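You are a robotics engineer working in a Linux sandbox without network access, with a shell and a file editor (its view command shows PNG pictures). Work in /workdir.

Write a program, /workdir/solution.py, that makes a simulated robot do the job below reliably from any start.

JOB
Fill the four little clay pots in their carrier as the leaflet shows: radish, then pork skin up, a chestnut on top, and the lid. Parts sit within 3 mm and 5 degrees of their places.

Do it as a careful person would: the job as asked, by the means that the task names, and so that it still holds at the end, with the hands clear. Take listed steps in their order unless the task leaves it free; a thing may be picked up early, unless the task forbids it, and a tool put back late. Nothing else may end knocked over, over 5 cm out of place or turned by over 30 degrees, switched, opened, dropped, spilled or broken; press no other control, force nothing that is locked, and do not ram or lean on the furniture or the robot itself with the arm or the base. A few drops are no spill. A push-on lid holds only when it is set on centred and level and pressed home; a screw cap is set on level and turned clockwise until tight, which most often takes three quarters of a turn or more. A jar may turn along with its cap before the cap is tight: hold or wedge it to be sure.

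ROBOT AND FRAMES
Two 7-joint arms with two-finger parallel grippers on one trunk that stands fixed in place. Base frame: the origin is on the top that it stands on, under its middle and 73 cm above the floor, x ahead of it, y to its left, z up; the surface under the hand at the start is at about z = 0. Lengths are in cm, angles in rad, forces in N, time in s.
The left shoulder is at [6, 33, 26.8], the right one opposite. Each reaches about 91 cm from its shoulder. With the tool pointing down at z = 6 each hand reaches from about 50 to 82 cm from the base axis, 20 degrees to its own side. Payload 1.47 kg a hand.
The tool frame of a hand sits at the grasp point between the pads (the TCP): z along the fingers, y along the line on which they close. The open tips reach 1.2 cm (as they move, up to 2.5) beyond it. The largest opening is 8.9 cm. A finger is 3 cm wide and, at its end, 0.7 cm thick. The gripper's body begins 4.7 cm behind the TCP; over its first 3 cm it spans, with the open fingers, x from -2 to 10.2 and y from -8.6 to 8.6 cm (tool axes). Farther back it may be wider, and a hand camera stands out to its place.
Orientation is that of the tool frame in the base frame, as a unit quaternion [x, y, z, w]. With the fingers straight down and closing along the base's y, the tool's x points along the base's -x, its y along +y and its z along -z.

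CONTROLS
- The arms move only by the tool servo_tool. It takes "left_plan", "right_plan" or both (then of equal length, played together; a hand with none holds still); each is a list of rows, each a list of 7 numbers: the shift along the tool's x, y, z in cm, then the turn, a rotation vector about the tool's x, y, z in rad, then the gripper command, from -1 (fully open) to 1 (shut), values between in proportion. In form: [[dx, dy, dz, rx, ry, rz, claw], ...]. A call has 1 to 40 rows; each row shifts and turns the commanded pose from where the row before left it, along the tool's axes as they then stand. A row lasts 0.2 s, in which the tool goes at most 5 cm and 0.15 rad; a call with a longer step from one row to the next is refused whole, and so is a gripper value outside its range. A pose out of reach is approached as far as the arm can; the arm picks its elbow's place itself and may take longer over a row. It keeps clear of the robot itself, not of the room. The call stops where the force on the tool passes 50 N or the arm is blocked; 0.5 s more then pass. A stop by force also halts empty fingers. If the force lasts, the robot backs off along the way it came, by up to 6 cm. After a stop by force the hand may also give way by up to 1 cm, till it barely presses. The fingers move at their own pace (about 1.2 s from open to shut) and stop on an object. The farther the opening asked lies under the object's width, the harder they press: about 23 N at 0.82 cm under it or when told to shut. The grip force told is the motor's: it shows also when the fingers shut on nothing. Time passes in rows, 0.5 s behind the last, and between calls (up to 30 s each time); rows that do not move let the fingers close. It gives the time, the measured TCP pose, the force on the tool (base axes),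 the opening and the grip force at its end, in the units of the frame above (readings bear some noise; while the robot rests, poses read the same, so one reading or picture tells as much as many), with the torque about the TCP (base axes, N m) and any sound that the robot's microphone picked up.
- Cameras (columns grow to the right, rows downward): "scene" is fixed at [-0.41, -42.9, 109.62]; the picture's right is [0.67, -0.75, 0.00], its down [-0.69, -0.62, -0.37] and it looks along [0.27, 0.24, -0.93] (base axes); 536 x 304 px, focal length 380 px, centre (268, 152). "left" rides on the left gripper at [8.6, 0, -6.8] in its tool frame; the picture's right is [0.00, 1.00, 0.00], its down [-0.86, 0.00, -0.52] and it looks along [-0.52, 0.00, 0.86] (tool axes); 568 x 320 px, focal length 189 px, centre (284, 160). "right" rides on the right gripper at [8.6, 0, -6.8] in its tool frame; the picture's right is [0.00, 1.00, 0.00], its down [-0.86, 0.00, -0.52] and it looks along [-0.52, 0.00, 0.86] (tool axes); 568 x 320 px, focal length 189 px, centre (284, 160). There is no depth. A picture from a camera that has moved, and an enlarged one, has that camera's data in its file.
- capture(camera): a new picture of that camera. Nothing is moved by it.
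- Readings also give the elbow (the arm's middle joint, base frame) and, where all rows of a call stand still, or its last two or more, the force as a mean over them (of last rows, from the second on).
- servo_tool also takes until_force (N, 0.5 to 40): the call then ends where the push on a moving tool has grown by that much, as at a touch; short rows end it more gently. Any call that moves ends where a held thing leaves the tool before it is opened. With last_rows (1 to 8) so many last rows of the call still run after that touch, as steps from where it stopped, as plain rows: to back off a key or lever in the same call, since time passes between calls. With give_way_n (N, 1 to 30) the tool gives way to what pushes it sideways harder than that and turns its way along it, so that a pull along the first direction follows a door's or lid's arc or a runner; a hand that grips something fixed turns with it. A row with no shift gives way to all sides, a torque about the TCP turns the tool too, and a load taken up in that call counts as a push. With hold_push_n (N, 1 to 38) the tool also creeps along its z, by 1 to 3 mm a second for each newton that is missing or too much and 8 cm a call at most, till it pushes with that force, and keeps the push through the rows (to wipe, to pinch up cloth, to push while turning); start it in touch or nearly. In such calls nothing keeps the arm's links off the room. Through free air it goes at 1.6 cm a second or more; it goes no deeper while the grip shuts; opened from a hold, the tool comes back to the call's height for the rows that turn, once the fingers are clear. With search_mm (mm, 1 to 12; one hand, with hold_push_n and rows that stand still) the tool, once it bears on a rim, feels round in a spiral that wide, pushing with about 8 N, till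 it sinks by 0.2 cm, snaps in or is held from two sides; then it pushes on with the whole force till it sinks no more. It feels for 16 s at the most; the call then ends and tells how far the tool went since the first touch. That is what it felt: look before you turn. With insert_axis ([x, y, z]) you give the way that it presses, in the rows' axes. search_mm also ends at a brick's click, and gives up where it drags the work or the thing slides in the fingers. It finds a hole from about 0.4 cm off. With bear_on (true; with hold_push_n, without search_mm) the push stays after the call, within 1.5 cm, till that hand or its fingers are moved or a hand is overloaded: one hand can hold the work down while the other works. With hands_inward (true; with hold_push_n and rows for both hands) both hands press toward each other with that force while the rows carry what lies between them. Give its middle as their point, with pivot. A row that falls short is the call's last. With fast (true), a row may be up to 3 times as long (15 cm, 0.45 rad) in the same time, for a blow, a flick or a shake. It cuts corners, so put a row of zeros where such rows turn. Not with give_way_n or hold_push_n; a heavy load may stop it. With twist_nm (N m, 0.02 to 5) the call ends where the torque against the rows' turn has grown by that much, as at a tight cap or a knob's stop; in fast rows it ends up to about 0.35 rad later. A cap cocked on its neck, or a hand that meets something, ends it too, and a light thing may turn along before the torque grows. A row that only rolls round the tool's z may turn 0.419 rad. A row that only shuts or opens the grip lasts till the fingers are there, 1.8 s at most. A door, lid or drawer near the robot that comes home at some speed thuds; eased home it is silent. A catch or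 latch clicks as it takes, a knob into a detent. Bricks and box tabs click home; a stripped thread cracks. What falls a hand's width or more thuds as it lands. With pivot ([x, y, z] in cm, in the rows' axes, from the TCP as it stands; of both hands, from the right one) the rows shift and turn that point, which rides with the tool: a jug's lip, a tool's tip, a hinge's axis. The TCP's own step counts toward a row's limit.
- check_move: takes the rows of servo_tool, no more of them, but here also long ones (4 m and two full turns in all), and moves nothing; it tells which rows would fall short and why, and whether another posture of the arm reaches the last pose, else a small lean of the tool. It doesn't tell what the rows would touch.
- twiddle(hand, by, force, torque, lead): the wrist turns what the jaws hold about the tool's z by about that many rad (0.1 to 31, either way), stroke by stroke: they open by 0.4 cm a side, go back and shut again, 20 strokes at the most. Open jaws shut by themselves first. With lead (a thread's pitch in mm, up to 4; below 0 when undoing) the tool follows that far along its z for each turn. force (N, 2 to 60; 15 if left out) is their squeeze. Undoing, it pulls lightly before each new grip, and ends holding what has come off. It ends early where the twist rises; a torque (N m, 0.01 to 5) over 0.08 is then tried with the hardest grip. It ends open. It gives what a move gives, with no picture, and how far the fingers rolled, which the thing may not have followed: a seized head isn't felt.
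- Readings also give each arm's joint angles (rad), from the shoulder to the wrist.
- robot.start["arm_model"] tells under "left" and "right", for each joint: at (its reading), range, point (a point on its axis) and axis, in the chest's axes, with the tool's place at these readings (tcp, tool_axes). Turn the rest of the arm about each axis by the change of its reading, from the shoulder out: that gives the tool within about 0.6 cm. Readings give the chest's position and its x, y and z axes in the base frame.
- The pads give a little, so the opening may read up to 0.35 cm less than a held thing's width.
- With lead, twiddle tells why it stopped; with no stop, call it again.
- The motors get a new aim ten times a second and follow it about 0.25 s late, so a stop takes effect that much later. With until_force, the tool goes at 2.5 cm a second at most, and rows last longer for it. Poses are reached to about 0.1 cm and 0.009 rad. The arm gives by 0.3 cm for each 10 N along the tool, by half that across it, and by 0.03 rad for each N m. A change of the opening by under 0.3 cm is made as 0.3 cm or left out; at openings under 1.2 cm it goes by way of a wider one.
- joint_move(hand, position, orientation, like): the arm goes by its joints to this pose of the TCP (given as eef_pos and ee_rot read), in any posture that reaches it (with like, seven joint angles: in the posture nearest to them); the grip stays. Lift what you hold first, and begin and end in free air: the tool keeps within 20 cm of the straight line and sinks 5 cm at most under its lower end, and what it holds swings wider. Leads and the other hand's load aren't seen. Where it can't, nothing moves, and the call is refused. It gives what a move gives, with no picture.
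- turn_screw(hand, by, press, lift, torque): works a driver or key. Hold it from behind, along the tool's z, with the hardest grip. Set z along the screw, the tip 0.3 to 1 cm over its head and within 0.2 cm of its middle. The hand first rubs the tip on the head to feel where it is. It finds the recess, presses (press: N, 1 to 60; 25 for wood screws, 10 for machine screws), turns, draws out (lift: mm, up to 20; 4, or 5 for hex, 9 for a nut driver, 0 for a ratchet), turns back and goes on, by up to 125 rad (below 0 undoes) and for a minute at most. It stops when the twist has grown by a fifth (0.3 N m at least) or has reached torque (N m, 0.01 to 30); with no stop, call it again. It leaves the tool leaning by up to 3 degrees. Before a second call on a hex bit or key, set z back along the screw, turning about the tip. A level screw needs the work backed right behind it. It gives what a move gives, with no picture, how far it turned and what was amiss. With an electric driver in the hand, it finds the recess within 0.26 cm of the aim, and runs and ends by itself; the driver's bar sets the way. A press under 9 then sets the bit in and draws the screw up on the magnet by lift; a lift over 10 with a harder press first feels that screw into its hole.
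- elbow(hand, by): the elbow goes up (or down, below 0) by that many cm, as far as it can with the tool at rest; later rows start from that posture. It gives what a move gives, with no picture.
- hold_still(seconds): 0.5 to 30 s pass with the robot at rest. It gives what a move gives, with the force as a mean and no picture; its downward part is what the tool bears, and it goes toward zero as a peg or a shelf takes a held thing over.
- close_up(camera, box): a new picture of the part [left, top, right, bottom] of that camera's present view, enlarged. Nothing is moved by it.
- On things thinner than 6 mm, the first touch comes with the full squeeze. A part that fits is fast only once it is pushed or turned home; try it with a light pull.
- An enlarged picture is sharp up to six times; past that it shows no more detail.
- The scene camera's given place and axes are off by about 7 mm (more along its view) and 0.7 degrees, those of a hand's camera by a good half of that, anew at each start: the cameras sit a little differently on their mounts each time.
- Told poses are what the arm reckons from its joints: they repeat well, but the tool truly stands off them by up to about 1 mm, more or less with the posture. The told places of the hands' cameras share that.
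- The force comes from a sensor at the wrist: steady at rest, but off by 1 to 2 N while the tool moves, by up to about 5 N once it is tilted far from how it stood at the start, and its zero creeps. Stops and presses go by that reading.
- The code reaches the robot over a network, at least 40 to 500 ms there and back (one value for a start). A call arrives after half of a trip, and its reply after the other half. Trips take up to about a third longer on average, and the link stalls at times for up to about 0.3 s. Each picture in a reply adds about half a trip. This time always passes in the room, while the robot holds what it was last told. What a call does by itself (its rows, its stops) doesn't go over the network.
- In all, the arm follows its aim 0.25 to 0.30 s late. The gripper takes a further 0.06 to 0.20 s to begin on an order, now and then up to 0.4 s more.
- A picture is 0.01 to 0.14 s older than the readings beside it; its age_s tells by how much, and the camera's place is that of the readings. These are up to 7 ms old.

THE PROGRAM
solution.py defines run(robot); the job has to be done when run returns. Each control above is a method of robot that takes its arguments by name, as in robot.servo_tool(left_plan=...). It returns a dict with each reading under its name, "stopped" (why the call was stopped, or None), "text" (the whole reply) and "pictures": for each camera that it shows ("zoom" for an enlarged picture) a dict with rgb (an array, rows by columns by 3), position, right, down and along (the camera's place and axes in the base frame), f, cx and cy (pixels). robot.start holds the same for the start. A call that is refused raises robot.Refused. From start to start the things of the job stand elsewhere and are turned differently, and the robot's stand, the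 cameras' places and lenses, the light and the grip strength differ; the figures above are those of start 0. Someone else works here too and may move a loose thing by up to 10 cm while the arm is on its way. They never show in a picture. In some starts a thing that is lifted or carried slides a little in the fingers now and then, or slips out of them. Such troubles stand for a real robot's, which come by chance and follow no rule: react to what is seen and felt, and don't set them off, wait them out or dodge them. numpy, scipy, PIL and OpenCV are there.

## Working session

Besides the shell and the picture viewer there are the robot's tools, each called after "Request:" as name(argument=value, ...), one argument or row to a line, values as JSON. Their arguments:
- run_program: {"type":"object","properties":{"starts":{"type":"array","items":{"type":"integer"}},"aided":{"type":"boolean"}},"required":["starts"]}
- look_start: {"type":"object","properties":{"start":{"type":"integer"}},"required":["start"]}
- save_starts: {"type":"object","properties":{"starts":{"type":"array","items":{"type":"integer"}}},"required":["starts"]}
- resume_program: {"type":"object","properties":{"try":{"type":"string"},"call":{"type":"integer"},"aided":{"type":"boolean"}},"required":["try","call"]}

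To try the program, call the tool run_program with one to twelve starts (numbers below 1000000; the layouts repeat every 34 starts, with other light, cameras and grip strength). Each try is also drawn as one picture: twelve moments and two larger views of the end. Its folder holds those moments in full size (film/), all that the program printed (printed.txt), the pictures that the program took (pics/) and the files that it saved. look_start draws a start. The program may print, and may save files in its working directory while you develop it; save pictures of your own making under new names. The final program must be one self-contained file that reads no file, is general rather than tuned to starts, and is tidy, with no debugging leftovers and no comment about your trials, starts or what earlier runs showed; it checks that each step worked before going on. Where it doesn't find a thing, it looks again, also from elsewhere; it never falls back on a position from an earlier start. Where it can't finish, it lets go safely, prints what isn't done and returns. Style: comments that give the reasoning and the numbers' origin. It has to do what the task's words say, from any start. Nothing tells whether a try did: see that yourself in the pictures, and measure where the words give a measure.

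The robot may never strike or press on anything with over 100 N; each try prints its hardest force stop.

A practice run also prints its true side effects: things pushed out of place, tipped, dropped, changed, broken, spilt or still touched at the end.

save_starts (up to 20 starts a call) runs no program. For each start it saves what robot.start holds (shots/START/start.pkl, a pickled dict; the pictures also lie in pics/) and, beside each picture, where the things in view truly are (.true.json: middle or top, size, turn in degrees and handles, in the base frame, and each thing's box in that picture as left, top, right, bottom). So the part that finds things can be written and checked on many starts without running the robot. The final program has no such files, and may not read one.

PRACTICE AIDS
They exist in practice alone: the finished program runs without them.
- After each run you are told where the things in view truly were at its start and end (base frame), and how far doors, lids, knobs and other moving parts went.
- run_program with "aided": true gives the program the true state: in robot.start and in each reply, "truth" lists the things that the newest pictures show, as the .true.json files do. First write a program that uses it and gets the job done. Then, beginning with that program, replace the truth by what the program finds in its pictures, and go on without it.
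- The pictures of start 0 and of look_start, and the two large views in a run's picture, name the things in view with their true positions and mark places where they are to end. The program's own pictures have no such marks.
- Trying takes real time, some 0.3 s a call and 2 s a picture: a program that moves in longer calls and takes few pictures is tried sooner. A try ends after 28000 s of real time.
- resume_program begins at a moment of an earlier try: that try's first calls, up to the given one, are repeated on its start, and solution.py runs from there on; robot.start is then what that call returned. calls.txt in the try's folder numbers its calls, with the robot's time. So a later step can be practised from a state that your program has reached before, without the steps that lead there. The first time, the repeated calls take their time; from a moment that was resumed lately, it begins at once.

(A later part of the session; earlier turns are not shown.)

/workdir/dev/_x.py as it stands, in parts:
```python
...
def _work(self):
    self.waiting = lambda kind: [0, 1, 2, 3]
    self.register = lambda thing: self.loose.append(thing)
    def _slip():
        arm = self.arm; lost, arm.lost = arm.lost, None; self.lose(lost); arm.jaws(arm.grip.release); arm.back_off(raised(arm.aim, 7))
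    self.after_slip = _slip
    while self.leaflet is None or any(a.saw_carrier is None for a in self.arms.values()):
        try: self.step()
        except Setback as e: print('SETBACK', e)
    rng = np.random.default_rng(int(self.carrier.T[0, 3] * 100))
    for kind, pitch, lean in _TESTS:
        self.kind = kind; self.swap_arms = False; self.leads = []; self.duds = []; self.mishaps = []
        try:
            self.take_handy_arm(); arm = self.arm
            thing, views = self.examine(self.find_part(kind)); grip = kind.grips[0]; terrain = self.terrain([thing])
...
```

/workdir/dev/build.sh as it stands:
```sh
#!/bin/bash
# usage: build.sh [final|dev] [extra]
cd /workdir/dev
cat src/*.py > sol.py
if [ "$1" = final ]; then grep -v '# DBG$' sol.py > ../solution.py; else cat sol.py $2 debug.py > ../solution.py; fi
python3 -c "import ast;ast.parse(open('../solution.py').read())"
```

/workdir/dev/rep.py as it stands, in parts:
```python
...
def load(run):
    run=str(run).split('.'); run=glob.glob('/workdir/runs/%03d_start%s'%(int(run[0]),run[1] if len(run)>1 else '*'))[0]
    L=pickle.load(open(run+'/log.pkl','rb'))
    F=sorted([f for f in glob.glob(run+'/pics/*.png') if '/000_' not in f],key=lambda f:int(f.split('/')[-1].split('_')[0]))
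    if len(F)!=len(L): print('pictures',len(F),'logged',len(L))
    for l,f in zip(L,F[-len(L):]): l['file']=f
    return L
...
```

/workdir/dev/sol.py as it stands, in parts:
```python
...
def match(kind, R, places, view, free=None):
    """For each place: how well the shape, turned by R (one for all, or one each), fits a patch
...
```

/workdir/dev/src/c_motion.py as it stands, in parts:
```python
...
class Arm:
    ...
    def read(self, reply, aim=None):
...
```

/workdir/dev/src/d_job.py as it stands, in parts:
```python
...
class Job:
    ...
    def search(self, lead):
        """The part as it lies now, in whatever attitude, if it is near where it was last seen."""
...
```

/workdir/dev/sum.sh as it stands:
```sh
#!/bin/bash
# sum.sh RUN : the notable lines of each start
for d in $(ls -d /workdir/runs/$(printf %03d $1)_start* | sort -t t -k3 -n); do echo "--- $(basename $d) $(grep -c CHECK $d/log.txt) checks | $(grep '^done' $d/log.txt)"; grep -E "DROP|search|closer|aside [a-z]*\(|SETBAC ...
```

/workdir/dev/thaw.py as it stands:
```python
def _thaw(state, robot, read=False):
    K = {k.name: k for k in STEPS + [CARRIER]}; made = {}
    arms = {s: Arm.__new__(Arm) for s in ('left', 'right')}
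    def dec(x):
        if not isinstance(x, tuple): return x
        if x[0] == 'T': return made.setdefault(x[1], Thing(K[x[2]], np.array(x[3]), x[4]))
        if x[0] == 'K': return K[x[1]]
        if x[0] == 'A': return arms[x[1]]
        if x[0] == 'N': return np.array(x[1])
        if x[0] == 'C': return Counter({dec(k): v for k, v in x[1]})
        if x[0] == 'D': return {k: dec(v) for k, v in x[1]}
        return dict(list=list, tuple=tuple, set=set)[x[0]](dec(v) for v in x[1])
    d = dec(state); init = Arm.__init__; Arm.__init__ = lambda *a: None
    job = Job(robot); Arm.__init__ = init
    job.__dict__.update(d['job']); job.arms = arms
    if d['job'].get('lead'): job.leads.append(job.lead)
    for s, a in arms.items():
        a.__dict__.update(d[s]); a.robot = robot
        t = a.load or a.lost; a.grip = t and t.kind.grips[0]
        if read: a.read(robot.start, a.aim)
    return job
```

```bash
cd /workdir/dev; python3 - <<'EOF'
s=open('/workdir/dev/topple.py').read()
s=s.replace("    self.waiting = lambda kind: [0, 1, 2, 3]\n    self.register = lambda thing: self.loose.append(thing)\n    def _slip():","    Job.waiting = lambda self, kind: [0, 1, 2, 3]\n    Job.register = lambda self, thing: self.loose.append(thing)\n    def _slip(self):").replace("    self.after_slip = _slip\n","    Job.after_slip = _slip\n")
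open('/workdir/dev/topple.py','w').write(s)
EOF
cat topple.py > _x.py; echo "_TESTS=[(POT,0,1.25),(RADISH,0,1.35),(PORK,0,1.15),(PORK,0.5,1.4),(CHESTNUT,0.3,1.35),(CHESTNUT,0,1.2),(LID,0.55,1.35)]" >> _x.py; ./build.sh dev _x.py; head -22 topple.py
```

```text
# dev only: topple parts on purpose, then let the recovery run
def _truth(job, kind, near):
    name = dict(pot='little clay pot', radish='radish round', pork='braised pork square', chestnut='glazed chestnut', lid='little clay lid')[kind.name]
    T = [x for x in (job.robot.last.get('truth') or []) if x['name'] == name]
    x = min(T, key=lambda x: norm(np.array(x['centre'])[:2] - near[:2]), default=None)
    return x and (x['centre'], x['yaw'], x['tilt'])
def _work(self):
    Job.waiting = lambda self, kind: [0, 1, 2, 3]
    Job.register = lambda self, thing: self.loose.append(thing)
    def _slip(self):
        arm = self.arm; lost, arm.lost = arm.lost, None; self.lose(lost); arm.jaws(arm.grip.release); arm.back_off(raised(arm.aim, 7))
    Job.after_slip = _slip
    while self.leaflet is None or any(a.saw_carrier is None for a in self.arms.values()):
        try: self.step()
        except Setback as e: print('SETBACK', e)
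    rng = np.random.default_rng(int(self.carrier.T[0, 3] * 100))
    for kind, pitch, lean in _TESTS:
        self.kind = kind; self.swap_arms = False; self.leads = []; self.duds = []; self.mishaps = []
        try:
            self.take_handy_arm(); arm = self.arm
```

Request:
run_program(
  starts=[27,16,31],
  aided=true,
)

```text
start 27: the program ran to its end; ended at 823 s after 480 calls; force stops 0; side effects: ck gas was pushed out of place; picture: runs/038_start27/film.png
truly, at the start (base frame, cm): bamboo carrier middle [25.6, -4.2, 1.0], turned -91.0 degrees; little clay pot middle [13.5, 12.6, 3.1], turned -6.0 degrees; radish round middle [43.0, 28.3, 1.3], turned -90.0 degrees; braised pork square middle [44.3, -4.6, 1.8], turned -86.0 degrees; glazed chestnut middle [20.9, -44.6, 1.4], turned -90.0 degrees; little clay pot middle [17.4, 24.2, 3.1], turned -88.0 degrees; radish round middle [43.0, 21.1, 1.3], turned -90.0 degrees; braised pork square middle [44.3, -11.2, 1.8], turned -96.0 degrees; glazed chestnut middle [26.9, -44.7, 1.4], turned -40.0 degrees; little clay lid middle [3.0, -44.3, 1.9], turned 155.0 degrees; little clay pot middle [29.5, 13.3, 3.1], turned -5.0 degrees; radish round middle [43.0, 13.9, 1.3], turned -90.0 degrees; braised pork square middle [44.3, -17.8, 1.8], turned -88.0 degrees; glazed chestnut middle [32.9, -44.6, 1.4], turned 10.0 degrees; little clay lid middle [33.0, -32.2, 1.9], turned -104.0 degrees; little clay pot middle [31.8, 27.2, 3.1], turned -2.0 degrees
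truly, at the end (base frame, cm): bamboo carrier middle [25.6, -4.2, 1.0], turned -91.0 degrees; little clay pot middle [13.5, 12.6, 3.1], turned -6.0 degrees; braised pork square middle [20.0, -34.6, 1.3], turned 90.0 degrees; glazed chestnut middle [20.8, -44.7, 1.4], turned -91.0 degrees; little clay lid middle [24.4, 40.1, 1.9], turned -62.0 degrees; little clay pot middle [17.4, 24.2, 3.1], turned -88.0 degrees; braised pork square middle [44.2, -4.9, 1.8], turned -104.0 degrees; glazed chestnut middle [26.9, -44.9, 1.4], turned -40.0 degrees; little clay lid middle [3.0, -44.3, 1.9], turned 155.0 degrees; radish round middle [43.0, 13.9, 1.3], turned -90.0 degrees; braised pork square middle [44.3, -17.8, 1.8], turned -88.0 degrees; glazed chestnut middle [32.9, -44.6, 1.4], turned 10.0 degrees; little clay lid middle [33.0, -32.2, 1.9], turned -104.0 degrees; radish round middle [20.1, -23.7, 0.8], turned -178.0 degrees; braised pork square middle [44.3, -24.4, 1.8], turned -93.0 degrees; glazed chestnut middle [38.7, -44.5, 1.4], turned 60.0 degrees
done [0, 0, 0, 0] time 823.3 | real 657 s

start 16: the program ran to its end; ended at 825 s after 570 calls; force stops 0; side effects: none; picture: runs/038_start16/film.png
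truly, at the start (base frame, cm): bamboo carrier middle [31.0, -21.1, 1.0], turned -90.0 degrees; little clay pot middle [15.0, -2.3, 3.1], turned -31.0 degrees; radish round middle [48.0, 13.3, 1.3], turned -90.0 degrees; braised pork square middle [49.1, -19.3, 1.8], turned -86.0 degrees; glazed chestnut middle [31.7, -60.6, 1.4], turned -102.0 degrees; little clay lid middle [22.2, -40.9, 1.9], turned -130.0 degrees; little clay pot middle [8.3, 11.0, 3.1], turned 85.0 degrees; radish round middle [48.0, 6.1, 1.3], turned -90.0 degrees; braised pork square middle [49.1, -25.9, 1.8], turned -96.0 degrees; glazed chestnut middle [37.5, -61.9, 1.4], turned -52.0 degrees; little clay lid middle [20.2, -54.0, 1.9], turned -2.0 degrees; little clay pot middle [32.4, -0.8, 3.1], turned -4.0 degrees; radish round middle [48.0, -1.1, 1.3], turned -90.0 degrees; braised pork square middle [49.2, -32.5, 1.8], turned -88.0 degrees; glazed chestnut middle [43.3, -63.0, 1.4], turned -2.0 degrees; little clay lid middle [34.3, -37.9, 1.9], turned -90.0 degrees
truly, at the end (base frame, cm): bamboo carrier middle [31.0, -21.1, 1.0], turned -90.0 degrees; little clay pot middle [15.0, -2.3, 3.1], turned -31.0 degrees; radish round middle [48.0, 13.3, 1.3], turned -90.0 degrees; braised pork square middle [24.6, 2.1, 1.7], turned 30.0 degrees; glazed chestnut middle [31.7, -60.6, 1.4], turned -102.0 degrees; little clay lid middle [22.2, -40.9, 1.9], turned -130.0 degrees; little clay pot middle [8.3, 11.0, 3.1], turned 85.0 degrees; braised pork square middle [49.1, -25.9, 1.8], turned -96.0 degrees; glazed chestnut middle [37.5, -61.9, 1.4], turned -52.0 degrees; little clay lid middle [20.2, -54.0, 1.9], turned -2.0 degrees; little clay pot middle [40.5, 12.7, 3.1], turned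 -19.0 degrees; radish round middle [48.0, -1.1, 1.3], turned -90.0 degrees; braised pork square middle [49.2, -32.5, 1.8], turned -88.0 degrees; glazed chestnut middle [43.3, -63.0, 1.4], turned -2.0 degrees; little clay lid middle [34.3, -37.9, 1.9], turned -90.0 degrees; little clay pot middle [25.7, 13.5, 3.1], turned -10.0 degrees
done [0, 0, 0, 0] time 824.5 | real 672 s

start 31: the program ran to its end; ended at 767 s after 436 calls; force stops 0; side effects: none; picture: runs/038_start31/film.png
truly, at the start (base frame, cm): bamboo carrier middle [30.5, -19.7, 1.0], turned -89.0 degrees; radish round middle [48.0, 13.3, 1.3], turned -90.0 degrees; braised pork square middle [48.3, -19.3, 1.8], turned -86.0 degrees; glazed chestnut middle [19.4, -64.9, 1.4], turned -80.0 degrees; little clay lid middle [21.4, -38.3, 1.9], turned -82.0 degrees; little clay pot middle [13.8, 16.2, 3.1], turned 19.0 degrees; radish round middle [48.0, 6.1, 1.3], turned -90.0 degrees; braised pork square middle [48.4, -25.9, 1.8], turned -96.0 degrees; glazed chestnut middle [25.2, -63.9, 1.4], turned -30.0 degrees; little clay lid middle [32.9, -51.1, 1.9], turned -97.0 degrees; little clay pot middle [36.6, -1.0, 3.1], turned 7.0 degrees; radish round middle [48.0, -1.1, 1.3], turned -90.0 degrees; braised pork square middle [48.4, -32.5, 1.8], turned -88.0 degrees; glazed chestnut middle [31.1, -62.7, 1.4], turned 20.0 degrees; little clay lid middle [36.1, -38.7, 1.9], turned -93.0 degrees; little clay pot middle [37.4, 13.7, 3.1], turned 7.0 degrees
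truly, at the end (base frame, cm): bamboo carrier middle [30.5, -19.7, 1.0], turned -89.0 degrees; little clay pot middle [18.8, -1.7, 3.1], turned 20.0 degrees; radish round middle [48.0, 13.3, 1.3], turned -90.0 degrees; braised pork square middle [17.9, -53.7, 1.3], turned -150.0 degrees; glazed chestnut middle [19.4, -64.9, 1.4], turned -80.0 degrees; little clay lid middle [21.4, -38.3, 1.9], turned -82.0 degrees; little clay pot middle [13.8, 16.2, 3.1], turned 19.0 degrees; radish round middle [48.0, 6.1, 1.3], turned -90.0 degrees; braised pork square middle [35.4, -2.7, 1.3], turned 60.0 degrees; glazed chestnut middle [25.2, -63.9, 1.4], turned -30.0 degrees; little clay lid middle [32.9, -51.1, 1.9], turned -97.0 degrees; little clay pot middle [26.6, 3.2, 3.1], turned -51.0 degrees; radish round middle [48.0, -1.1, 1.3], turned -90.0 degrees; braised pork square middle [48.4, -32.5, 1.8], turned -88.0 degrees; glazed chestnut middle [31.1, -62.7, 1.4], turned 20.0 degrees; little clay lid middle [36.1, -38.7, 1.9], turned -93.0 degrees
ValueError: attempt to get argmin of an empty sequence | real 601 s
```

```bash
cd /workdir/dev; ./sum.sh 38 60; grep -h leaflet ../runs/038_*/log.txt; tail -22 ../runs/038_start31/log.txt
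```

```text
--- 038_start16 0 checks | done [0, 0, 0, 0] time 824.5
DROP pot 0 1.25 102 [38.1 17.   5.2]
slip at [38.1 17.   5.3] 8.88 0.0 None
SETBACK 103 the pot slipped out of the fingers
search pot(40.50,12.81,0.00|-90 t0 s0.86) pot(40.48,12.72,0.07|-19 t0 s0.82) 743
closer truth ([40.5, 12.7, 3.1], -19.0, 0) [40.5 12.7  3.2]
closer pot(40.46,12.70,0.08|-19 t0 s0.83) 1135
closer END 128 0
DROP radish 0 1.35 147 [32.   5.   4.9]
slip at [32.   5.   4.9] 5.43 0.1 None
SETBACK 148 the radish slipped out of the fingers
search radish(33.00,6.31,0.00|-90 t0 s0.63) radish(33.55,6.41,0.26|-82 t32 s0.61) 216
closer truth ([48.0, 6.1, 1.3], -90.0, 0) [33.2  6.5  0.9]
closer radish(33.55,6.44,0.26|-78 t32 s0.64) 324
aside radish(33.55,6.44,0.26|-78 t32 s0.64) pitch -0.52 [32.         -1.00591075  0.        ]
search radish(32.00,-1.19,0.00|-90 t0 s0.64) radish(31.82,-0.99,0.05|-20 t2 s0.90) 216
closer truth ([48.0, -1.1, 1.3], -90.0, 0) [31.8 -1.   0.8]
closer radish(31.83,-0.99,0.05|-17 t1 s0.91) 324
closer END 207 0
DROP pork 0 1.15 233 [24.   2.8  3.1]
slip at [24.1  2.8  3. ] 4.35 0.1 None
SETBACK 234 the pork slipped out of the fingers
search pork(23.46,3.87,2.50|-60 t66 s0.85) pork(23.89,3.11,1.77|-148 t87 s0.61) 216
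closer truth ([24.6, 2.1, 1.7], 30.0, 90) [24.5  2.1  1.8]
closer pork(23.89,3.17,1.83|-148 t91 s0.65) 324
SETBACK 267 found no bare place on the top
search pork(23.89,3.17,1.83|-148 t91 s0.65) pork(23.92,3.30,1.83|32 t92 s0.63) 216
closer truth ([24.6, 2.1, 1.7], 30.0, 90) [24.6  2.2  1.8]
closer pork(23.94,3.30,1.83|31 t92 s0.61) 324
SETBACK 305 found no bare place on the top
search pork(23.94,3.30,1.83|31 t92 s0.61) pork(23.87,3.10,1.79|-149 t88 s0.57) 216
closer truth ([24.6, 2.1, 1.7], 30.0, 90) [24.6  2.   1.8]
closer pork(23.88,3.11,1.79|-148 t88 s0.63) 324
SETBACK 343 found no bare place on the top
search pork(23.88,3.11,1.79|-148 t88 s0.63) pork(23.91,3.30,1.81|32 t91 s0.60) 216
closer truth ([24.6, 2.1, 1.7], 30.0, 90) [24.6  2.2  1.8]
closer pork(23.91,3.31,1.82|32 t91 s0.62) 324
SETBACK 380 found no bare place on the top
search pork(23.91,3.31,1.82|32 t91 s0.62) pork(23.87,3.15,1.83|122 t91 s0.67) 216
closer truth ([24.6, 2.1, 1.7], 30.0, 90) [24.5  2.   1.8]
closer pork(23.88,3.16,1.82|-58 t91 s0.67) 324
SETBACK 418 found no bare place on the top
search pork(20.70,14.81,1.66|90 t90 s0.47) pork(25.15,12.95,6.71|108 t60 s0.57) 216
closer truth ([24.6, 2.1, 1.7], 30.0, 90) [24.1 12.7  7.3]
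closer pork(25.12,13.04,6.57|-80 t57 s0.58) 324
SETBACK 458 found no bare place on the top
search pork(25.12,13.04,6.57|-80 t57 s0.58) pork(24.54,13.60,7.42|-90 t138 s0.44) 216
closer truth ([24.6, 2.1, 1.7], 30.0, 90) [24.  13.8  7. ]
closer pork(23.95,12.51,6.89|46 t83 s0.51) 324
closer END 487 0
SETBACK 510 found no bare place on the top
closer END 510 0
SETBACK 528 found no bare place on the top
closer END 528 0
SETBACK 546 found no bare place on the top
closer END 546 0
SETBACK 564 found no bare place on the top
closer END 564 0
Not done: 4 of the 4 places still lack their pot.
Not done: 4 of the 4 places still lack their radish.
Not done: 4 of the 4 places still lack their pork.
--- 038_start27 30 checks | done [0, 0, 0, 0] time 823.3
DROP pot 0 1.25 106 [24.  33.7  5.2]
slip at [24.  33.7  5.2] 8.88 0.0 None
SETBACK 107 the pot slipped out of the fingers
search pot(23.50,33.44,0.00|-91 t0 s0.61) pot(23.72,30.64,2.49|121 t56 s0.62) 617
closer truth ([23.7, 33.2, 4.2], -44.0, 55) [23.7 33.2  4.2]
closer pot(23.72,30.64,2.48|121 t56 s0.66) 896
aside pot(23.72,30.64,2.48|121 t56 s0.66) pitch -0.70 [32.        13.7145291  0.       ]
search pot(32.00,13.94,0.00|-91 t0 s0.84) pot(32.11,13.91,0.07|-109 t0 s0.73) 725
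closer truth ([32.1, 14.0, 3.1], -100.0, 0) [32.1 13.9  3.2]
closer pot(32.10,13.93,0.07|-92 t0 s0.75) 1093
closer END 173 0
DROP radish 0 1.35 192 [ 22.  -22.3   5.8]
slip at [ 22.  -22.3   5.8] 5.43 0.2 None
SETBACK 193 the radish slipped out of the fingers
search radish(20.00,-23.56,0.00|-91 t0 s0.69) radish(20.10,-23.76,0.09|117 t2 s0.90) 216
closer truth ([43.0, 13.9, 1.3], -90.0, 0) [ 20.1 -23.7   0.8]
closer radish(20.10,-23.75,0.09|116 t2 s0.91) 324
closer END 219 0
DROP pork 0 1.15 246 [ 22.1 -32.4   3.1]
slip at [ 22.1 -32.4   3.1] 4.4 0.1 None
SETBACK 247 the pork slipped out of the fingers
search pork(22.04,-33.59,2.58|90 t66 s0.78) pork(22.06,-32.73,1.84|180 t87 s0.63) 216
closer truth ([22.1, -31.4, 1.7], -1.0, 90) [ 22.1 -31.4   1.9]
closer pork(22.06,-32.73,1.84|-180 t89 s0.63) 324
aside pork(22.06,-32.73,1.84|-180 t89 s0.63) pitch -1.05 [ 20.         -34.35303971   0.        ]
search pork(18.70,-34.56,1.66|90 t90 s0.88) pork(19.90,-34.68,0.02|-89 t2 s0.80) 216
closer truth ([20.0, -34.6, 1.3], 90.0, 0) [ 19.9 -34.6   1.3]
closer pork(19.88,-34.66,0.02|-89 t2 s0.78) 324
closer END 314 0
SETBACK 335 the fingers did not get hold of the pork
closer END 335 0
SETBACK 358 the fingers did not get hold of the chestnut
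closer END 358 0
SETBACK 420 the right arm did not get there (None)
closer END 425 0
DROP lid 0.55 1.35 446 [24.  33.6 10.8]
slip at [24.  33.6 10.8] 3.61 0.0 None
SETBACK 447 the lid slipped out of the fingers
search lid(24.50,39.94,0.00|-91 t0 s0.93) lid(24.48,40.01,0.09|-137 t1 s0.74) 364
closer truth ([24.4, 40.1, 1.9], -62.0, 0) [24.5 40.   1.1]
closer lid(24.48,40.02,0.10|-139 t1 s0.72) 603
closer END 473 0
Not done: 4 of the 4 places still lack their pot.
Not done: 4 of the 4 places still lack their radish.
Not done: 4 of the 4 places still lack their pork.
Not done: 4 of the 4 places still lack their chestnut.
Not done: 4 of the 4 places still lack their lid.
--- 038_start31 3 checks | done [0, 0, 0, 0] time 766.5
DROP pot 0 1.25 103 [26.   8.3  6.1]
slip at [26.   8.3  6.2] 8.88 0.0 None
SETBACK 104 the pot slipped out of the fingers
search pot(26.50,3.45,0.00|-89 t0 s0.81) pot(26.64,3.47,7.29|-77 t175 s0.48) 590
search pot(25.98,5.35,5.18|-50 t72 s0.87) pot(26.49,3.20,0.09|-51 t0 s0.78) 734
closer truth ([26.6, 3.2, 3.1], -51.0, 0) [26.5  3.2  3.2]
closer pot(26.49,3.22,0.10|-51 t0 s0.74) 1129
closer END 144 0
DROP radish 0 1.35 163 [26.  14.3  4.6]
slip at [26.  14.3  4.6] 5.45 0.2 None
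SETBACK 164 the radish slipped out of the fingers
search radish(27.00,12.45,0.00|-89 t0 s0.75) radish(27.08,12.36,0.10|-92 t1 s0.92) 216
closer truth ([48.0, 13.3, 1.3], -90.0, 0) [27.1 12.4  0.8]
closer radish(27.09,12.37,0.10|-69 t0 s0.92) 324
closer END 196 0
DROP pork 0 1.15 223 [ 21.9 -53.7   3.2]
slip at [ 22.  -53.7   3.2] 4.35 0.0 None
SETBACK 224 the pork slipped out of the fingers
search pork(23.14,-53.67,2.62|-180 t66 s0.85) pork(22.21,-53.61,1.81|178 t89 s0.66) 216
closer truth ([20.9, -53.7, 1.7], -90.0, 90) [ 20.9 -53.6   1.8]
closer pork(22.22,-53.61,1.80|-180 t90 s0.67) 324
aside pork(22.22,-53.61,1.80|-180 t90 s0.67) pitch 0.52 [ 18.        -53.6743087   0.       ]
search pork(17.08,-52.64,1.66|45 t90 s0.81) pork(17.82,-53.64,0.05|-59 t2 s0.75) 216
closer truth ([17.9, -53.7, 1.3], -150.0, 0) [ 17.8 -53.7   1.3]
closer pork(17.82,-53.64,0.04|-59 t2 s0.79) 324
closer END 289 0
DROP pork 0.5 1.4 309 [38.   2.3  6.4]
slip at [38.   2.3  6.4] 4.4 0.0 None
SETBACK 310 the pork slipped out of the fingers
search pork(37.99,3.50,6.79|0 t109 s0.84) pork(36.58,5.65,1.78|-95 t89 s0.64) 216
closer truth ([36.5, 4.3, 1.7], 174.0, 90) [36.5  4.4  1.8]
closer pork(36.60,5.68,1.82|-93 t91 s0.65) 324
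aside pork(36.60,5.68,1.82|-93 t91 s0.65) pitch -1.40 [36.        -1.6743087  0.       ]
search pork(34.58,-1.64,1.66|45 t90 s0.83) pork(36.16,-3.08,1.10|-121 t51 s0.60) 216
closer truth ([35.4, -2.7, 1.3], 60.0, 0) [35.4 -2.6  1.4]
closer pork(35.22,-2.50,0.11|-121 t8 s0.66) 324
SETBACK 385 found no bare place on the top
search pork(34.58,-1.64,1.66|45 t90 s0.83) pork(35.37,-2.68,-0.03|-29 t1 s0.81) 216
closer truth ([35.4, -2.7, 1.3], 60.0, 0) [35.4 -2.7  1.3]
closer pork(35.36,-2.68,-0.03|-29 t1 s0.80) 324
closer END 415 0
Not done: 4 of the 4 places still lack their pot.
Not done: 4 of the 4 places still lack their radish.
Not done: 4 of the 4 places still lack their pork.
Not done: 4 of the 4 places still lack their chestnut.
Not done: 4 of the 4 places still lack their lid.
ValueError: attempt to get argmin of an empty sequence
leaflet [ 54.4  -11.69   2.26]
leaflet [48.34 -4.06  2.28]
leaflet [ 52.45 -31.55   2.37]
Not done: 4 of the 4 places still lack their pork.
Not done: 4 of the 4 places still lack their chestnut.
Not done: 4 of the 4 places still lack their lid.
done [0, 0, 0, 0] time 766.5
Traceback (most recent call last):
  File "solution.py", line 2114, in run
    try: _run(_Spy(robot))
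         ~~~~^^^^^^^^^^^^^
  File "solution.py", line 2022, in run
    job.work()
    ~~~~~~~~^^
  File "solution.py", line 2049, in _work
    spots = self.bare_spots(thing)
  File "solution.py", line 1781, in bare_spots
    for view in self.wide_view(places[np.argmin(seen)], 30):
                                      ~~~~~~~~~^^^^^^
ValueError: attempt to get argmin of an empty sequence
real {'servo_tool': 361, 'check_move': 60, 'joint_move': 27, 'capture': 27, 'close_up': 65, 'elbow': 22} cpu 39
```

View /workdir/runs/038_start27/film.png

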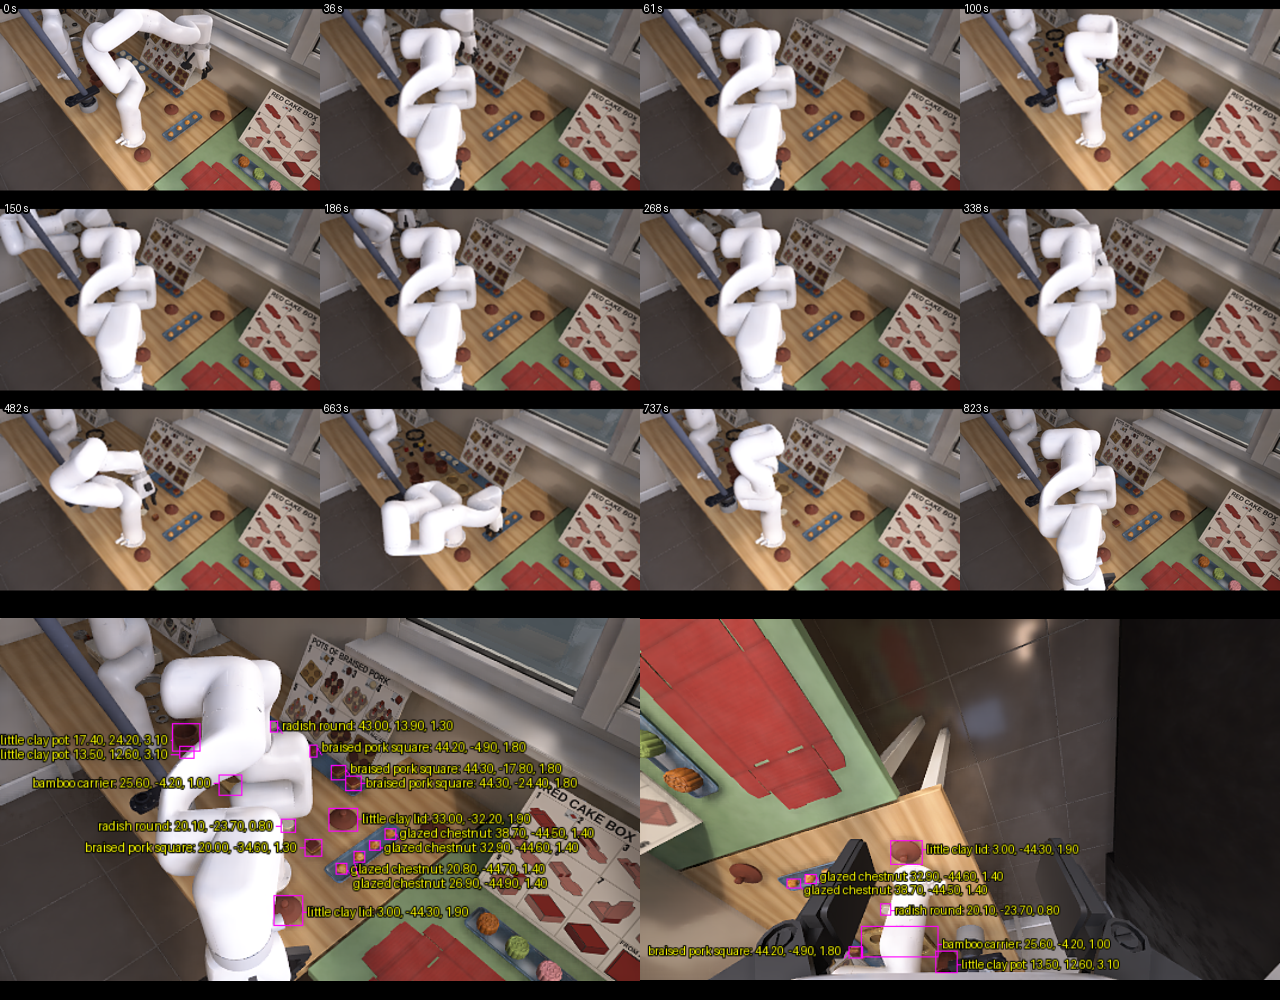

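```bash
cd /workdir/dev; cat src/*.py > sol.py; cat rep.py | head -60; python3 - <<'EOF'
import pickle
for r,lo,hi in (('038_start27',85,125),('038_start16',255,270),('038_start16',495,512)):
    L=pickle.load(open(f'/workdir/runs/{r}/log.pkl','rb'))
    print(r,[(e['n'],e['side'],e['point'] is None) for e in L if lo<=e['n']<=hi])
EOF
```

```text
import sys,pickle,glob,numpy as np,cv2
sys.path.insert(0,'/workdir/dev')
from sol import *
def load(run):
    run=str(run).split('.'); run=glob.glob('/workdir/runs/%03d_start%s'%(int(run[0]),run[1] if len(run)>1 else '*'))[0]
    L=pickle.load(open(run+'/log.pkl','rb'))
    F=sorted([f for f in glob.glob(run+'/pics/*.png') if '/000_' not in f],key=lambda f:int(f.split('/')[-1].split('_')[0]))
    if len(F)!=len(L): print('pictures',len(F),'logged',len(L))
    for l,f in zip(L,F[-len(L):]): l['file']=f
    return L
K={k.name:k for k in STEPS+[CARRIER]}
def view(l,mount=None):
    pic=dict(l['pic'],rgb=cv2.imread(l['file'])[...,::-1].copy())
    v=View(pic,l['mount'] if mount is None else mount,l['wood'],[apply(l['T'],b) for b in hand_bodies(l['width'])[:6]]); v.rgb=pic['rgb']; return v
def things(l): return [Thing(K[n],T,s) for n,T,s in l['things']]
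def draw(v,ts,im=None,col=(0,255,0),mask=True,free=None):
    if im is None:
        im=v.rgb[...,::-1].copy()
        if mask: im[cv2.morphologyEx(v.free,cv2.MORPH_GRADIENT,np.ones((2,2)))>0]=(255,128,0)
    for t in ts:
        if v.local(t.middle)[2]<1: continue
        p,n,i=outline(t.kind,t.T,v,v.free if free is None else free)
        if len(p)==0: continue
        for u in v.project(apply(t.T,p)): cv2.circle(im,(int(round(u[0])),int(round(u[1]))),int(v.focal>200),col,-1)
    return im
def tile(ims,cols,sc=1):
    ims=[cv2.resize(i,None,fx=sc,fy=sc,interpolation=cv2.INTER_AREA) for i in ims]
    while len(ims)%cols: ims.append(ims[0]*0)
    cv2.imwrite('/workdir/dev/img/t.png',np.vstack([np.hstack(ims[i:i+cols]) for i in range(0,len(ims),cols)]))
def show(t): return '%s(%.2f,%.2f,%.2f|%.0f t%.0f s%.2f)' % (t.kind.name, *t.T[:3, 3], np.degrees(yaw_of(t.T)), np.degrees(tilt_of(t.T)), t.score)
class Fake:
    class Refused(Exception): pass
    def __init__(s,start): s.start=pickle.load(open('/workdir/shots/%d/start.pkl'%(start%34),'rb')); s.n=0; s.time=0
exec(open('/workdir/dev/thaw.py').read())
def job_at(run,n):
    r,st=str(run).split('.'); S=pickle.load(open(glob.glob('/workdir/runs/%03d_start%s'%(int(r),st))[0]+'/states.pkl','rb'))
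    return _thaw(S[max(k for k in S if k<=n)],Fake(int(st)))
if __name__=='__main__':
    # rep.py run cols scale n1 n2 ... : pictures with the model as it stood at the next picture
    L=load(sys.argv[1]); ims=[]
    for n in sys.argv[4:]:
        i=min(range(len(L)),key=lambda i:abs(L[i]['n']-int(n))); l=L[i]; v=view(l); nx=L[min(i+2,len(L)-1)]
        ts=things(nx)
        if l['load']: ts.append(Thing(K[l['load'][0]],l['T']@l['load'][1]))
        im=draw(v,ts); cv2.putText(im,str(l['n']),(3,16),0,0.6,(0,255,255),2); ims.append(im)
    tile(ims,int(sys.argv[2]),float(sys.argv[3]))
038_start27 [(88, 'left', False), (91, 'left', False), (94, 'left', True), (98, 'left', True), (104, 'left', False), (113, 'left', True), (117, 'left', False), (120, 'left', False), (123, 'left', False)]
038_start16 [(255, 'right', False), (258, 'right', False), (261, 'right', True), (264, 'right', True), (267, 'right', True)]
038_start16 [(497, 'right', False), (500, 'right', True), (503, 'right', True), (510, 'right', True)]
```

```bash
cd /workdir/dev; python3 rep.py 38.27 2 1 91 94 98 113; cp img/t.png img/a.png; python3 rep.py 38.16 2 1 261 264 267 503; python3 -c "
import cv2,numpy as np
cv2.imwrite('img/t.png',np.vstack([cv2.imread('img/a.png'),cv2.imread('img/t.png')]))"
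```

```text
(no output)
```

View /workdir/dev/img/t.png

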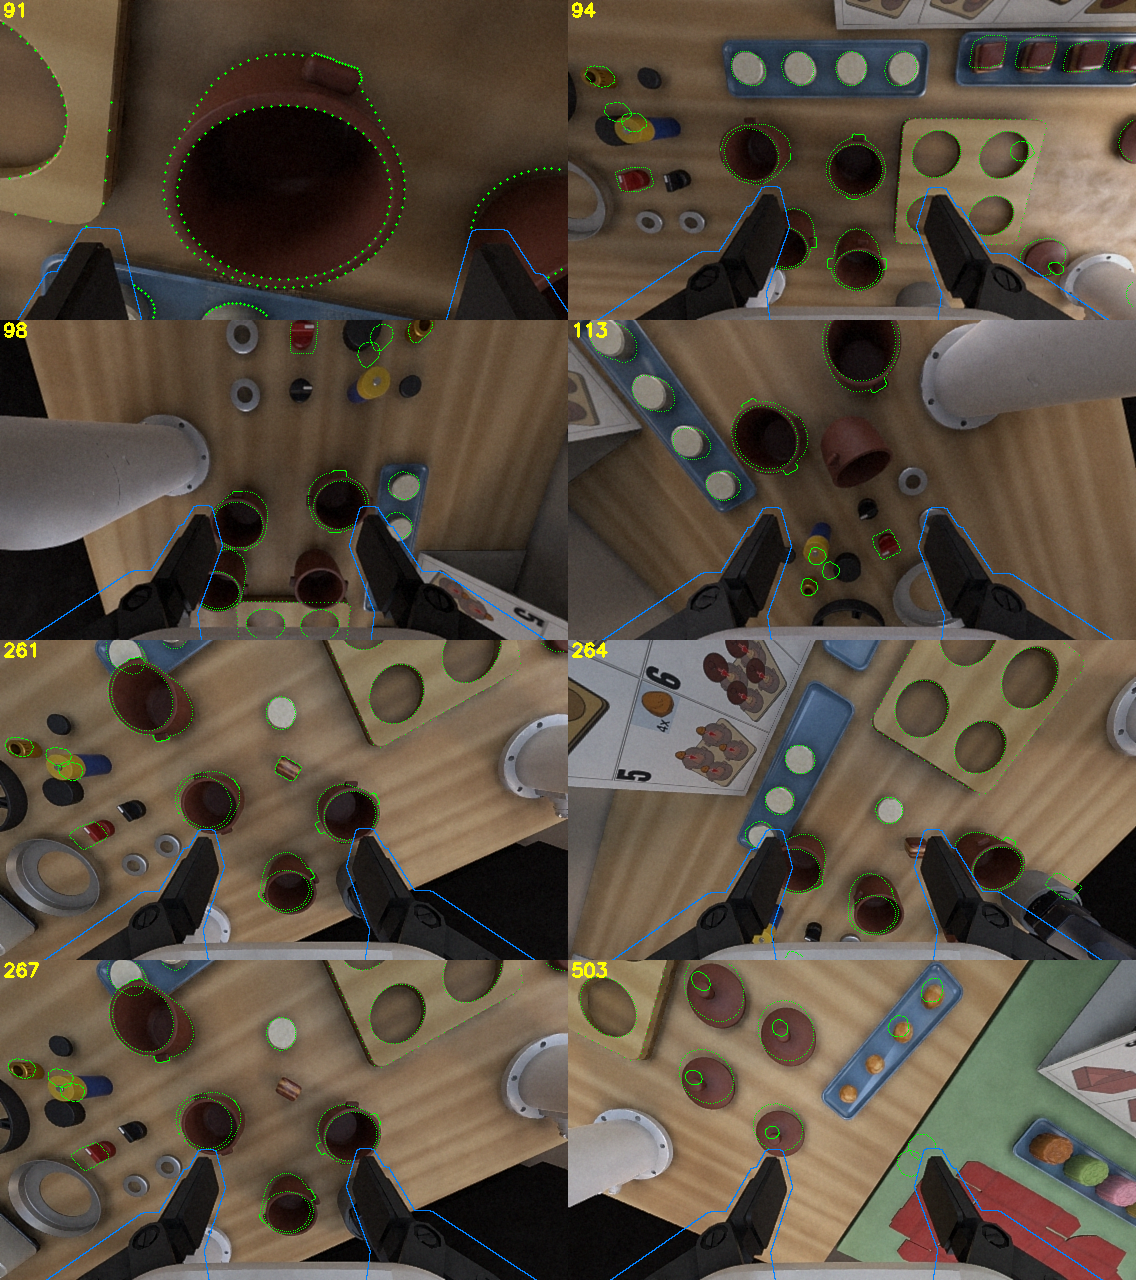

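```bash
cd /workdir/dev; awk '/SETBACK 335/,/SETBACK 420/' ../runs/038_start27/log.txt | cut -c1-230 | head -70; cat tr.py
```

```text
SETBACK 335 the fingers did not get hold of the pork
closer END 335 0
stays 0.81
examine chestnut(26.50,-44.06,0.48|-91 t0 s0.84) chestnut(26.89,-44.71,0.52|-39 t0 s0.83)
   match 0.94 floor 0.04
touch at pick [-0.02 -0.06  0.34]
gripped chestnut 2.35 7.3 at [ 27.48 -44.99   3.91]
SETBACK 358 the fingers did not get hold of the chestnut
closer END 358 0
stays 0.79
examine chestnut(21.00,-44.06,0.48|-91 t0 s0.84) chestnut(20.90,-44.68,0.58|-90 t0 s0.89)
   match 0.95 floor 0.10
   pic 377 elbow [10. -7. 41.]
   CHECK 378 right hand would fall short: row 9 (row 9: the arm would meet the robot's body; short by 2.4 cm and 0.192 rad; another posture of the arm reaches the last pose)
   CHECK 379 right hand would fall short: row 9 (row 9: the arm would meet the robot's body; short by 1.8 cm and 0.105 rad; another posture of the arm reaches the last pose)
   CHECK 380 right hand would fall short: row 11 (row 11: the arm would meet the robot's body; short by 6.0 cm and 0.0 rad; another posture of the arm reaches the last pose)
   CHECK 381 right hand would fall short: row 11 (row 11: the arm would meet the robot's body; short by 6.0 cm and 0.0 rad; another posture of the arm reaches the last pose)
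   CHECK 382 right hand would fall short: row 11 (row 11: the arm would meet the robot's body; short by 6.0 cm and 0.0 rad; another posture of the arm reaches the last pose)
   CHECK 383 right hand would fall short: row 11 (row 11: the arm would meet the robot's body; short by 5.0 cm and 0.0 rad; another posture of the arm reaches the last pose)
   CHECK 384 right hand would fall short: row 14, 15, 16, 17, 18, 19, 20 (row 14: the arm would meet the robot's body; short by 1.2 cm and 0.0 rad; another posture of the arm reaches the last pose)
   CHECK 385 right hand would fall short: row 18 (row 18: the arm would meet the robot's body; short by 1.2 cm and 0.0 rad; another posture of the arm reaches the last pose)
   CHECK 386 right hand would fall short: row 20 (row 20: the arm would meet the robot's body; short by 6.0 cm and 0.0 rad; another posture of the arm reaches the last pose)
   CHECK 387 right hand would fall short: row 14, 15, 16, 17, 18, 19, 20 (row 14: the arm would meet the robot's body; short by 1.2 cm and 0.0 rad; another posture of the arm reaches the last pose)
   CHECK 388 right hand would fall short: row 14 (row 14: the arm would meet the robot's body; short by 1.1 cm and 0.0 rad; another posture of the arm reaches the last pose)
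   CHECK 389 right hand would fall short: row 20 (row 20: the arm would meet the robot's body; short by 5.0 cm and 0.0 rad; another posture of the arm reaches the last pose)
   CHECK 390 right hand would fall short: row 23 (row 23: the arm would meet the robot's body; short by 1.2 cm and 0.0 rad; another posture of the arm reaches the last pose)
   CHECK 391 right hand would fall short: row 26 (row 26: the arm would meet the robot's body; short by 0.6 cm and 0.0 rad; another posture of the arm reaches the last pose)
   CHECK 392 right hand would fall short: row 29 (row 29: the arm would meet the robot's body; short by 5.8 cm and 0.0 rad; another posture of the arm reaches the last pose)
   CHECK 393 right hand would fall short: row 23, 24, 25, 26, 27, 28, 29 (row 23: the arm would meet the robot's body; short by 0.9 cm and 0.0 rad; another posture of the arm reaches the last pose)
   CHECK 394 right hand would fall short: row 23, 24, 25, 26, 27, 28, 29 (row 23: the arm would meet the robot's body; short by 0.9 cm and 0.0 rad; another posture of the arm reaches the last pose)
   CHECK 395 right hand would fall short: row 29 (row 29: the arm would meet the robot's body; short by 5.0 cm and 0.0 rad; another posture of the arm reaches the last pose)
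aside right -0.9 [-1.1 -0.1  0.1  1.8  0.   1.4 -1.5]
   now [-1.1 -0.1  0.1  1.8  0.   1.4 -1.5]
   CHECK 398 right hand would fall short: row 11 (row 11: the arm would meet the robot's body; short by 1.3 cm and 0.0 rad; another posture of the arm reaches the last pose)
touch at pick [ 0.03 -0.02  0.21]
gripped chestnut 2.8 10.6 at [ 20.97 -44.63   3.59]
   pic 405 elbow [-20. -41.  39.]
held chestnut [-0.01  0.    0.  ] score 0.84
   CHECK 406 right hand would fall short: row 9, 10 (row 9: joint 1, 2 at its end (1 is at the shoulder); short by 2.7 cm and 0.035 rad; another posture of the arm reaches the last pose)
   CHECK 407 right hand would fall short: row 9, 10 (row 9: joint 1, 2 at its end (1 is at the shoulder); short by 1.6 cm and 0.017 rad; another posture of the arm reaches the last pose)
   CHECK 408 right hand would fall short: row 9, 10 (row 9: joint 1 at its end (1 is at the shoulder); short by 9.1 cm and 0.14 rad; another posture of the arm reaches the last pose)
   CHECK 409 right hand would fall short: row 8, 9, 10 (row 8: joint 1 at its end (1 is at the shoulder); short by 4.7 cm and 0.105 rad; another posture of the arm reaches the last pose)
   CHECK 410 right hand would fall short: row 17, 18, 19, 20, 21, 22, 23, 24, 25 (row 17: joint 1 at its end (1 is at the shoulder); short by 3.2 cm and 0.087 rad; another posture of the arm reaches the last pose)
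   CHECK 411 right hand would fall short: row 18, 19, 20, 21, 22, 23, 24, 25, 26 (row 18: joint 1, 2 at its end (1 is at the shoulder); short by 4.2 cm and 0.122 rad; another posture of the arm reaches the last pose)
   CHECK 412 right hand would fall short: row 18, 19 (row 18: joint 1 at its end (1 is at the shoulder); short by 8.8 cm and 0.157 rad; another posture of the arm reaches the last pose)
   CHECK 413 right hand would fall short: row 17, 18, 19, 20, 21, 22, 23, 24, 25, 26, 27, 28 (row 17: joint 1 at its end (1 is at the shoulder); short by 3.9 cm and 0.087 rad; another posture of the arm reaches the last pose)
   CHECK 414 right hand would fall short: row 27, 28, 29, 30, 31, 32, 33, 34 (row 27: joint 1 at its end (1 is at the shoulder); short by 2.9 cm and 0.035 rad; another posture of the arm reaches the last pose)
   CHECK 415 right hand would fall short: row 27, 28, 29, 30, 31, 32, 33, 34, 35 (row 27: joint 1, 2 at its end (1 is at the shoulder); short by 1.4 cm and 0.035 rad; another posture of the arm reaches the last pose)
   CHECK 416 right hand would fall short: row 27, 28 (row 27: joint 1 at its end (1 is at the shoulder); short by 9.7 cm and 0.157 rad; another posture of the arm reaches the last pose)
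detour 2
SETBACK 420 the right arm did not get there (None)
# truth of job parts at each picture where it changed
import sys; sys.path.insert(0,'/workdir/dev')
from rep import *
L=load(sys.argv[1]); lo=int(sys.argv[2]) if len(sys.argv)>2 else 0; hi=int(sys.argv[3]) if len(sys.argv)>3 else 1e9
seen=set()
N={'little clay pot':'pot','radish round':'radish','braised pork square':'pork','glazed chestnut':'nut','little clay lid':'lid','bamboo carrier':'carrier'}
for l in L:
    out=[]
    for x in l['truth'] or []:
        key=(x['name'],tuple(x['centre']),x['yaw'],x['tilt'])
        if key not in seen and (x['name'] in N or 'dish' in x['name'] or 'tray' in x['name']):
            seen.add(key); out.append('%s(%g,%g,%g|%g t%g)'%(N.get(x['name'],x['name']),*x['centre'],x['yaw'],x['tilt']))
    if out and lo<=l['n']<=hi: print(l['n'],'*' if l['load'] else '',*out)
```

```bash
cd /workdir/dev; for k in radish pork chestnut; do echo $k; grep -h "gripped $k" ../runs/03[0-5]_*/log.txt | awk '{print $3"/"$4}' | sort -t/ -k2 -n | awk '{a[NR]=$0} END{for(i=0;i<=10;i++) printf "%s ", a[int(1+i*(NR-1)/10)]; print NR}'; done
```

```text
radish
3.44/0.5 4.14/3.2 4.17/3.3 4.12/3.6 4.2/3.7 4.15/3.9 4.21/4.1 4.19/4.4 4.15/5.0 4.12/7.8 4.39/18.4 101
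pork
3.32/2.9 3.33/3.8 3.32/4.0 3.36/4.1 3.32/4.4 3.36/4.5 3.32/4.7 3.33/4.9 3.32/5.4 3.36/5.9 3.29/8.3 107
chestnut
2.79/2.9 2.83/3.1 2.59/3.6 2.59/4.1 2.6/4.4 2.61/4.7 2.6/5.2 2.6/5.9 2.64/6.7 2.83/8.2 2.82/14.2 77
```

```bash
cd /workdir/dev; python3 - <<'EOF'
import glob,re,collections,numpy as np
D=collections.defaultdict(list)
for f in glob.glob('/workdir/runs/03[2-8]_*/log.txt'):
    L=open(f).read().split('\n')
    for a,b in zip(L,L[1:]):
        m=re.match(r'examine \w+\(.*?\) (\w+)\((.*?)\|.* s([\d.]+)\)',a); n=re.search(r'match ([\d.-]+) floor ([\d.-]+)',b)
        if m and n: D[m[1]].append((float(m[3]),float(n[1]),float(n[2])))
for k,v in D.items():
    v=np.array(v); print(k,len(v)); 
    for j,nm in enumerate(('score','match','floor')): print('  ',nm,np.round(np.percentile(v[:,j],[0,5,25,50,75,95,100]),2))
EOF
```

```text
pot 26
   score [0.71 0.78 0.84 0.87 0.89 0.92 0.93]
   match [0.84 0.86 0.87 0.89 0.9  0.92 0.92]
   floor [0.01 0.04 0.05 0.06 0.07 0.09 0.11]
radish 18
   score [0.93 0.94 0.96 0.97 0.98 0.99 0.99]
   match [0.72 0.82 0.88 0.94 0.96 0.97 0.98]
   floor [0.01 0.02 0.06 0.07 0.09 0.1  0.1 ]
pork 26
   score [0.   0.06 0.56 0.78 0.84 0.85 0.86]
   match [0.   0.06 0.52 0.94 0.96 0.99 1.  ]
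   floor [-0.14 -0.09 -0.05  0.    0.03  0.08  0.08]
chestnut 5
   score [0.83 0.84 0.89 0.9  0.91 0.91 0.91]
   match [0.94 0.94 0.95 0.97 0.98 0.99 0.99]
   floor [-0.01 -0.01 -0.01  0.01  0.04  0.09  0.1 ]
lid 2
   score [0.76 0.76 0.77 0.78 0.8  0.81 0.81]
   match [0.92 0.92 0.93 0.94 0.95 0.96 0.96]
   floor [0.02 0.02 0.03 0.04 0.04 0.05 0.05]
```

```bash
cd /workdir/dev; python3 - <<'EOF'
import glob,re,collections,numpy as np
D=collections.defaultdict(list)
for f in glob.glob('/workdir/runs/0[23][0-9]_*/log.txt'):
    if int(f.split('/')[-2][:3])<26: continue
    for a in open(f).read().split('\n'):
        m=re.match(r'examine \w+\(.*?\) (\w+)\((.*?)\|.* s([\d.]+)\)',a)
        if m: D[m[1]].append((float(m[3]),m[2],f.split('/')[-2]))
for k,v in D.items():
    v.sort(); print(k,len(v),np.round(np.percentile([x[0] for x in v],[5,10,25,50,75]),2))
    print('   ',[x for x in v if 0.5<x[0]<dict(radish=0.88,pot=0.75,lid=0.7,pork=0.66,chestnut=0.79)[k]][:16])
EOF
```

```text
pot 130 [0.33 0.43 0.82 0.86 0.88]
    [(0.71, '10.30,10.95,0.11', '035_start26')]
radish 111 [0.74 0.92 0.94 0.97 0.98]
    [(0.56, '48.04,16.07,0.56', '030_start19'), (0.69, '23.34,37.00,-0.35', '031_start33'), (0.69, '23.36,36.92,-0.34', '031_start33'), (0.79, '46.04,8.59,0.92', '031_start33'), (0.87, '42.77,6.00,0.53', '031_start26')]
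pork 128 [0.25 0.34 0.78 0.83 0.84]
    [(0.53, '30.89,44.16,-0.18', '031_start33'), (0.54, '15.24,-71.59,0.01', '031_start33'), (0.54, '43.88,-11.87,0.56', '035_start27'), (0.55, '30.71,43.60,-0.09', '031_start33'), (0.55, '30.99,43.27,-0.03', '031_start33'), (0.59, '24.41,-71.35,-0.25', '031_start33'), (0.6, '41.81,-13.47,0.34', '035_start27'), (0.62, '47.96,-7.29,0.50', '035_start9'), (0.63, '45.92,-23.04,0.53', '030_start15')]
chestnut 83 [0.3  0.48 0.84 0.88 0.9 ]
    [(0.62, '46.68,50.04,0.15', '031_start30'), (0.78, '37.45,-46.38,0.42', '031_start30')]
lid 64 [0.73 0.75 0.78 0.82 0.86]
    []
```

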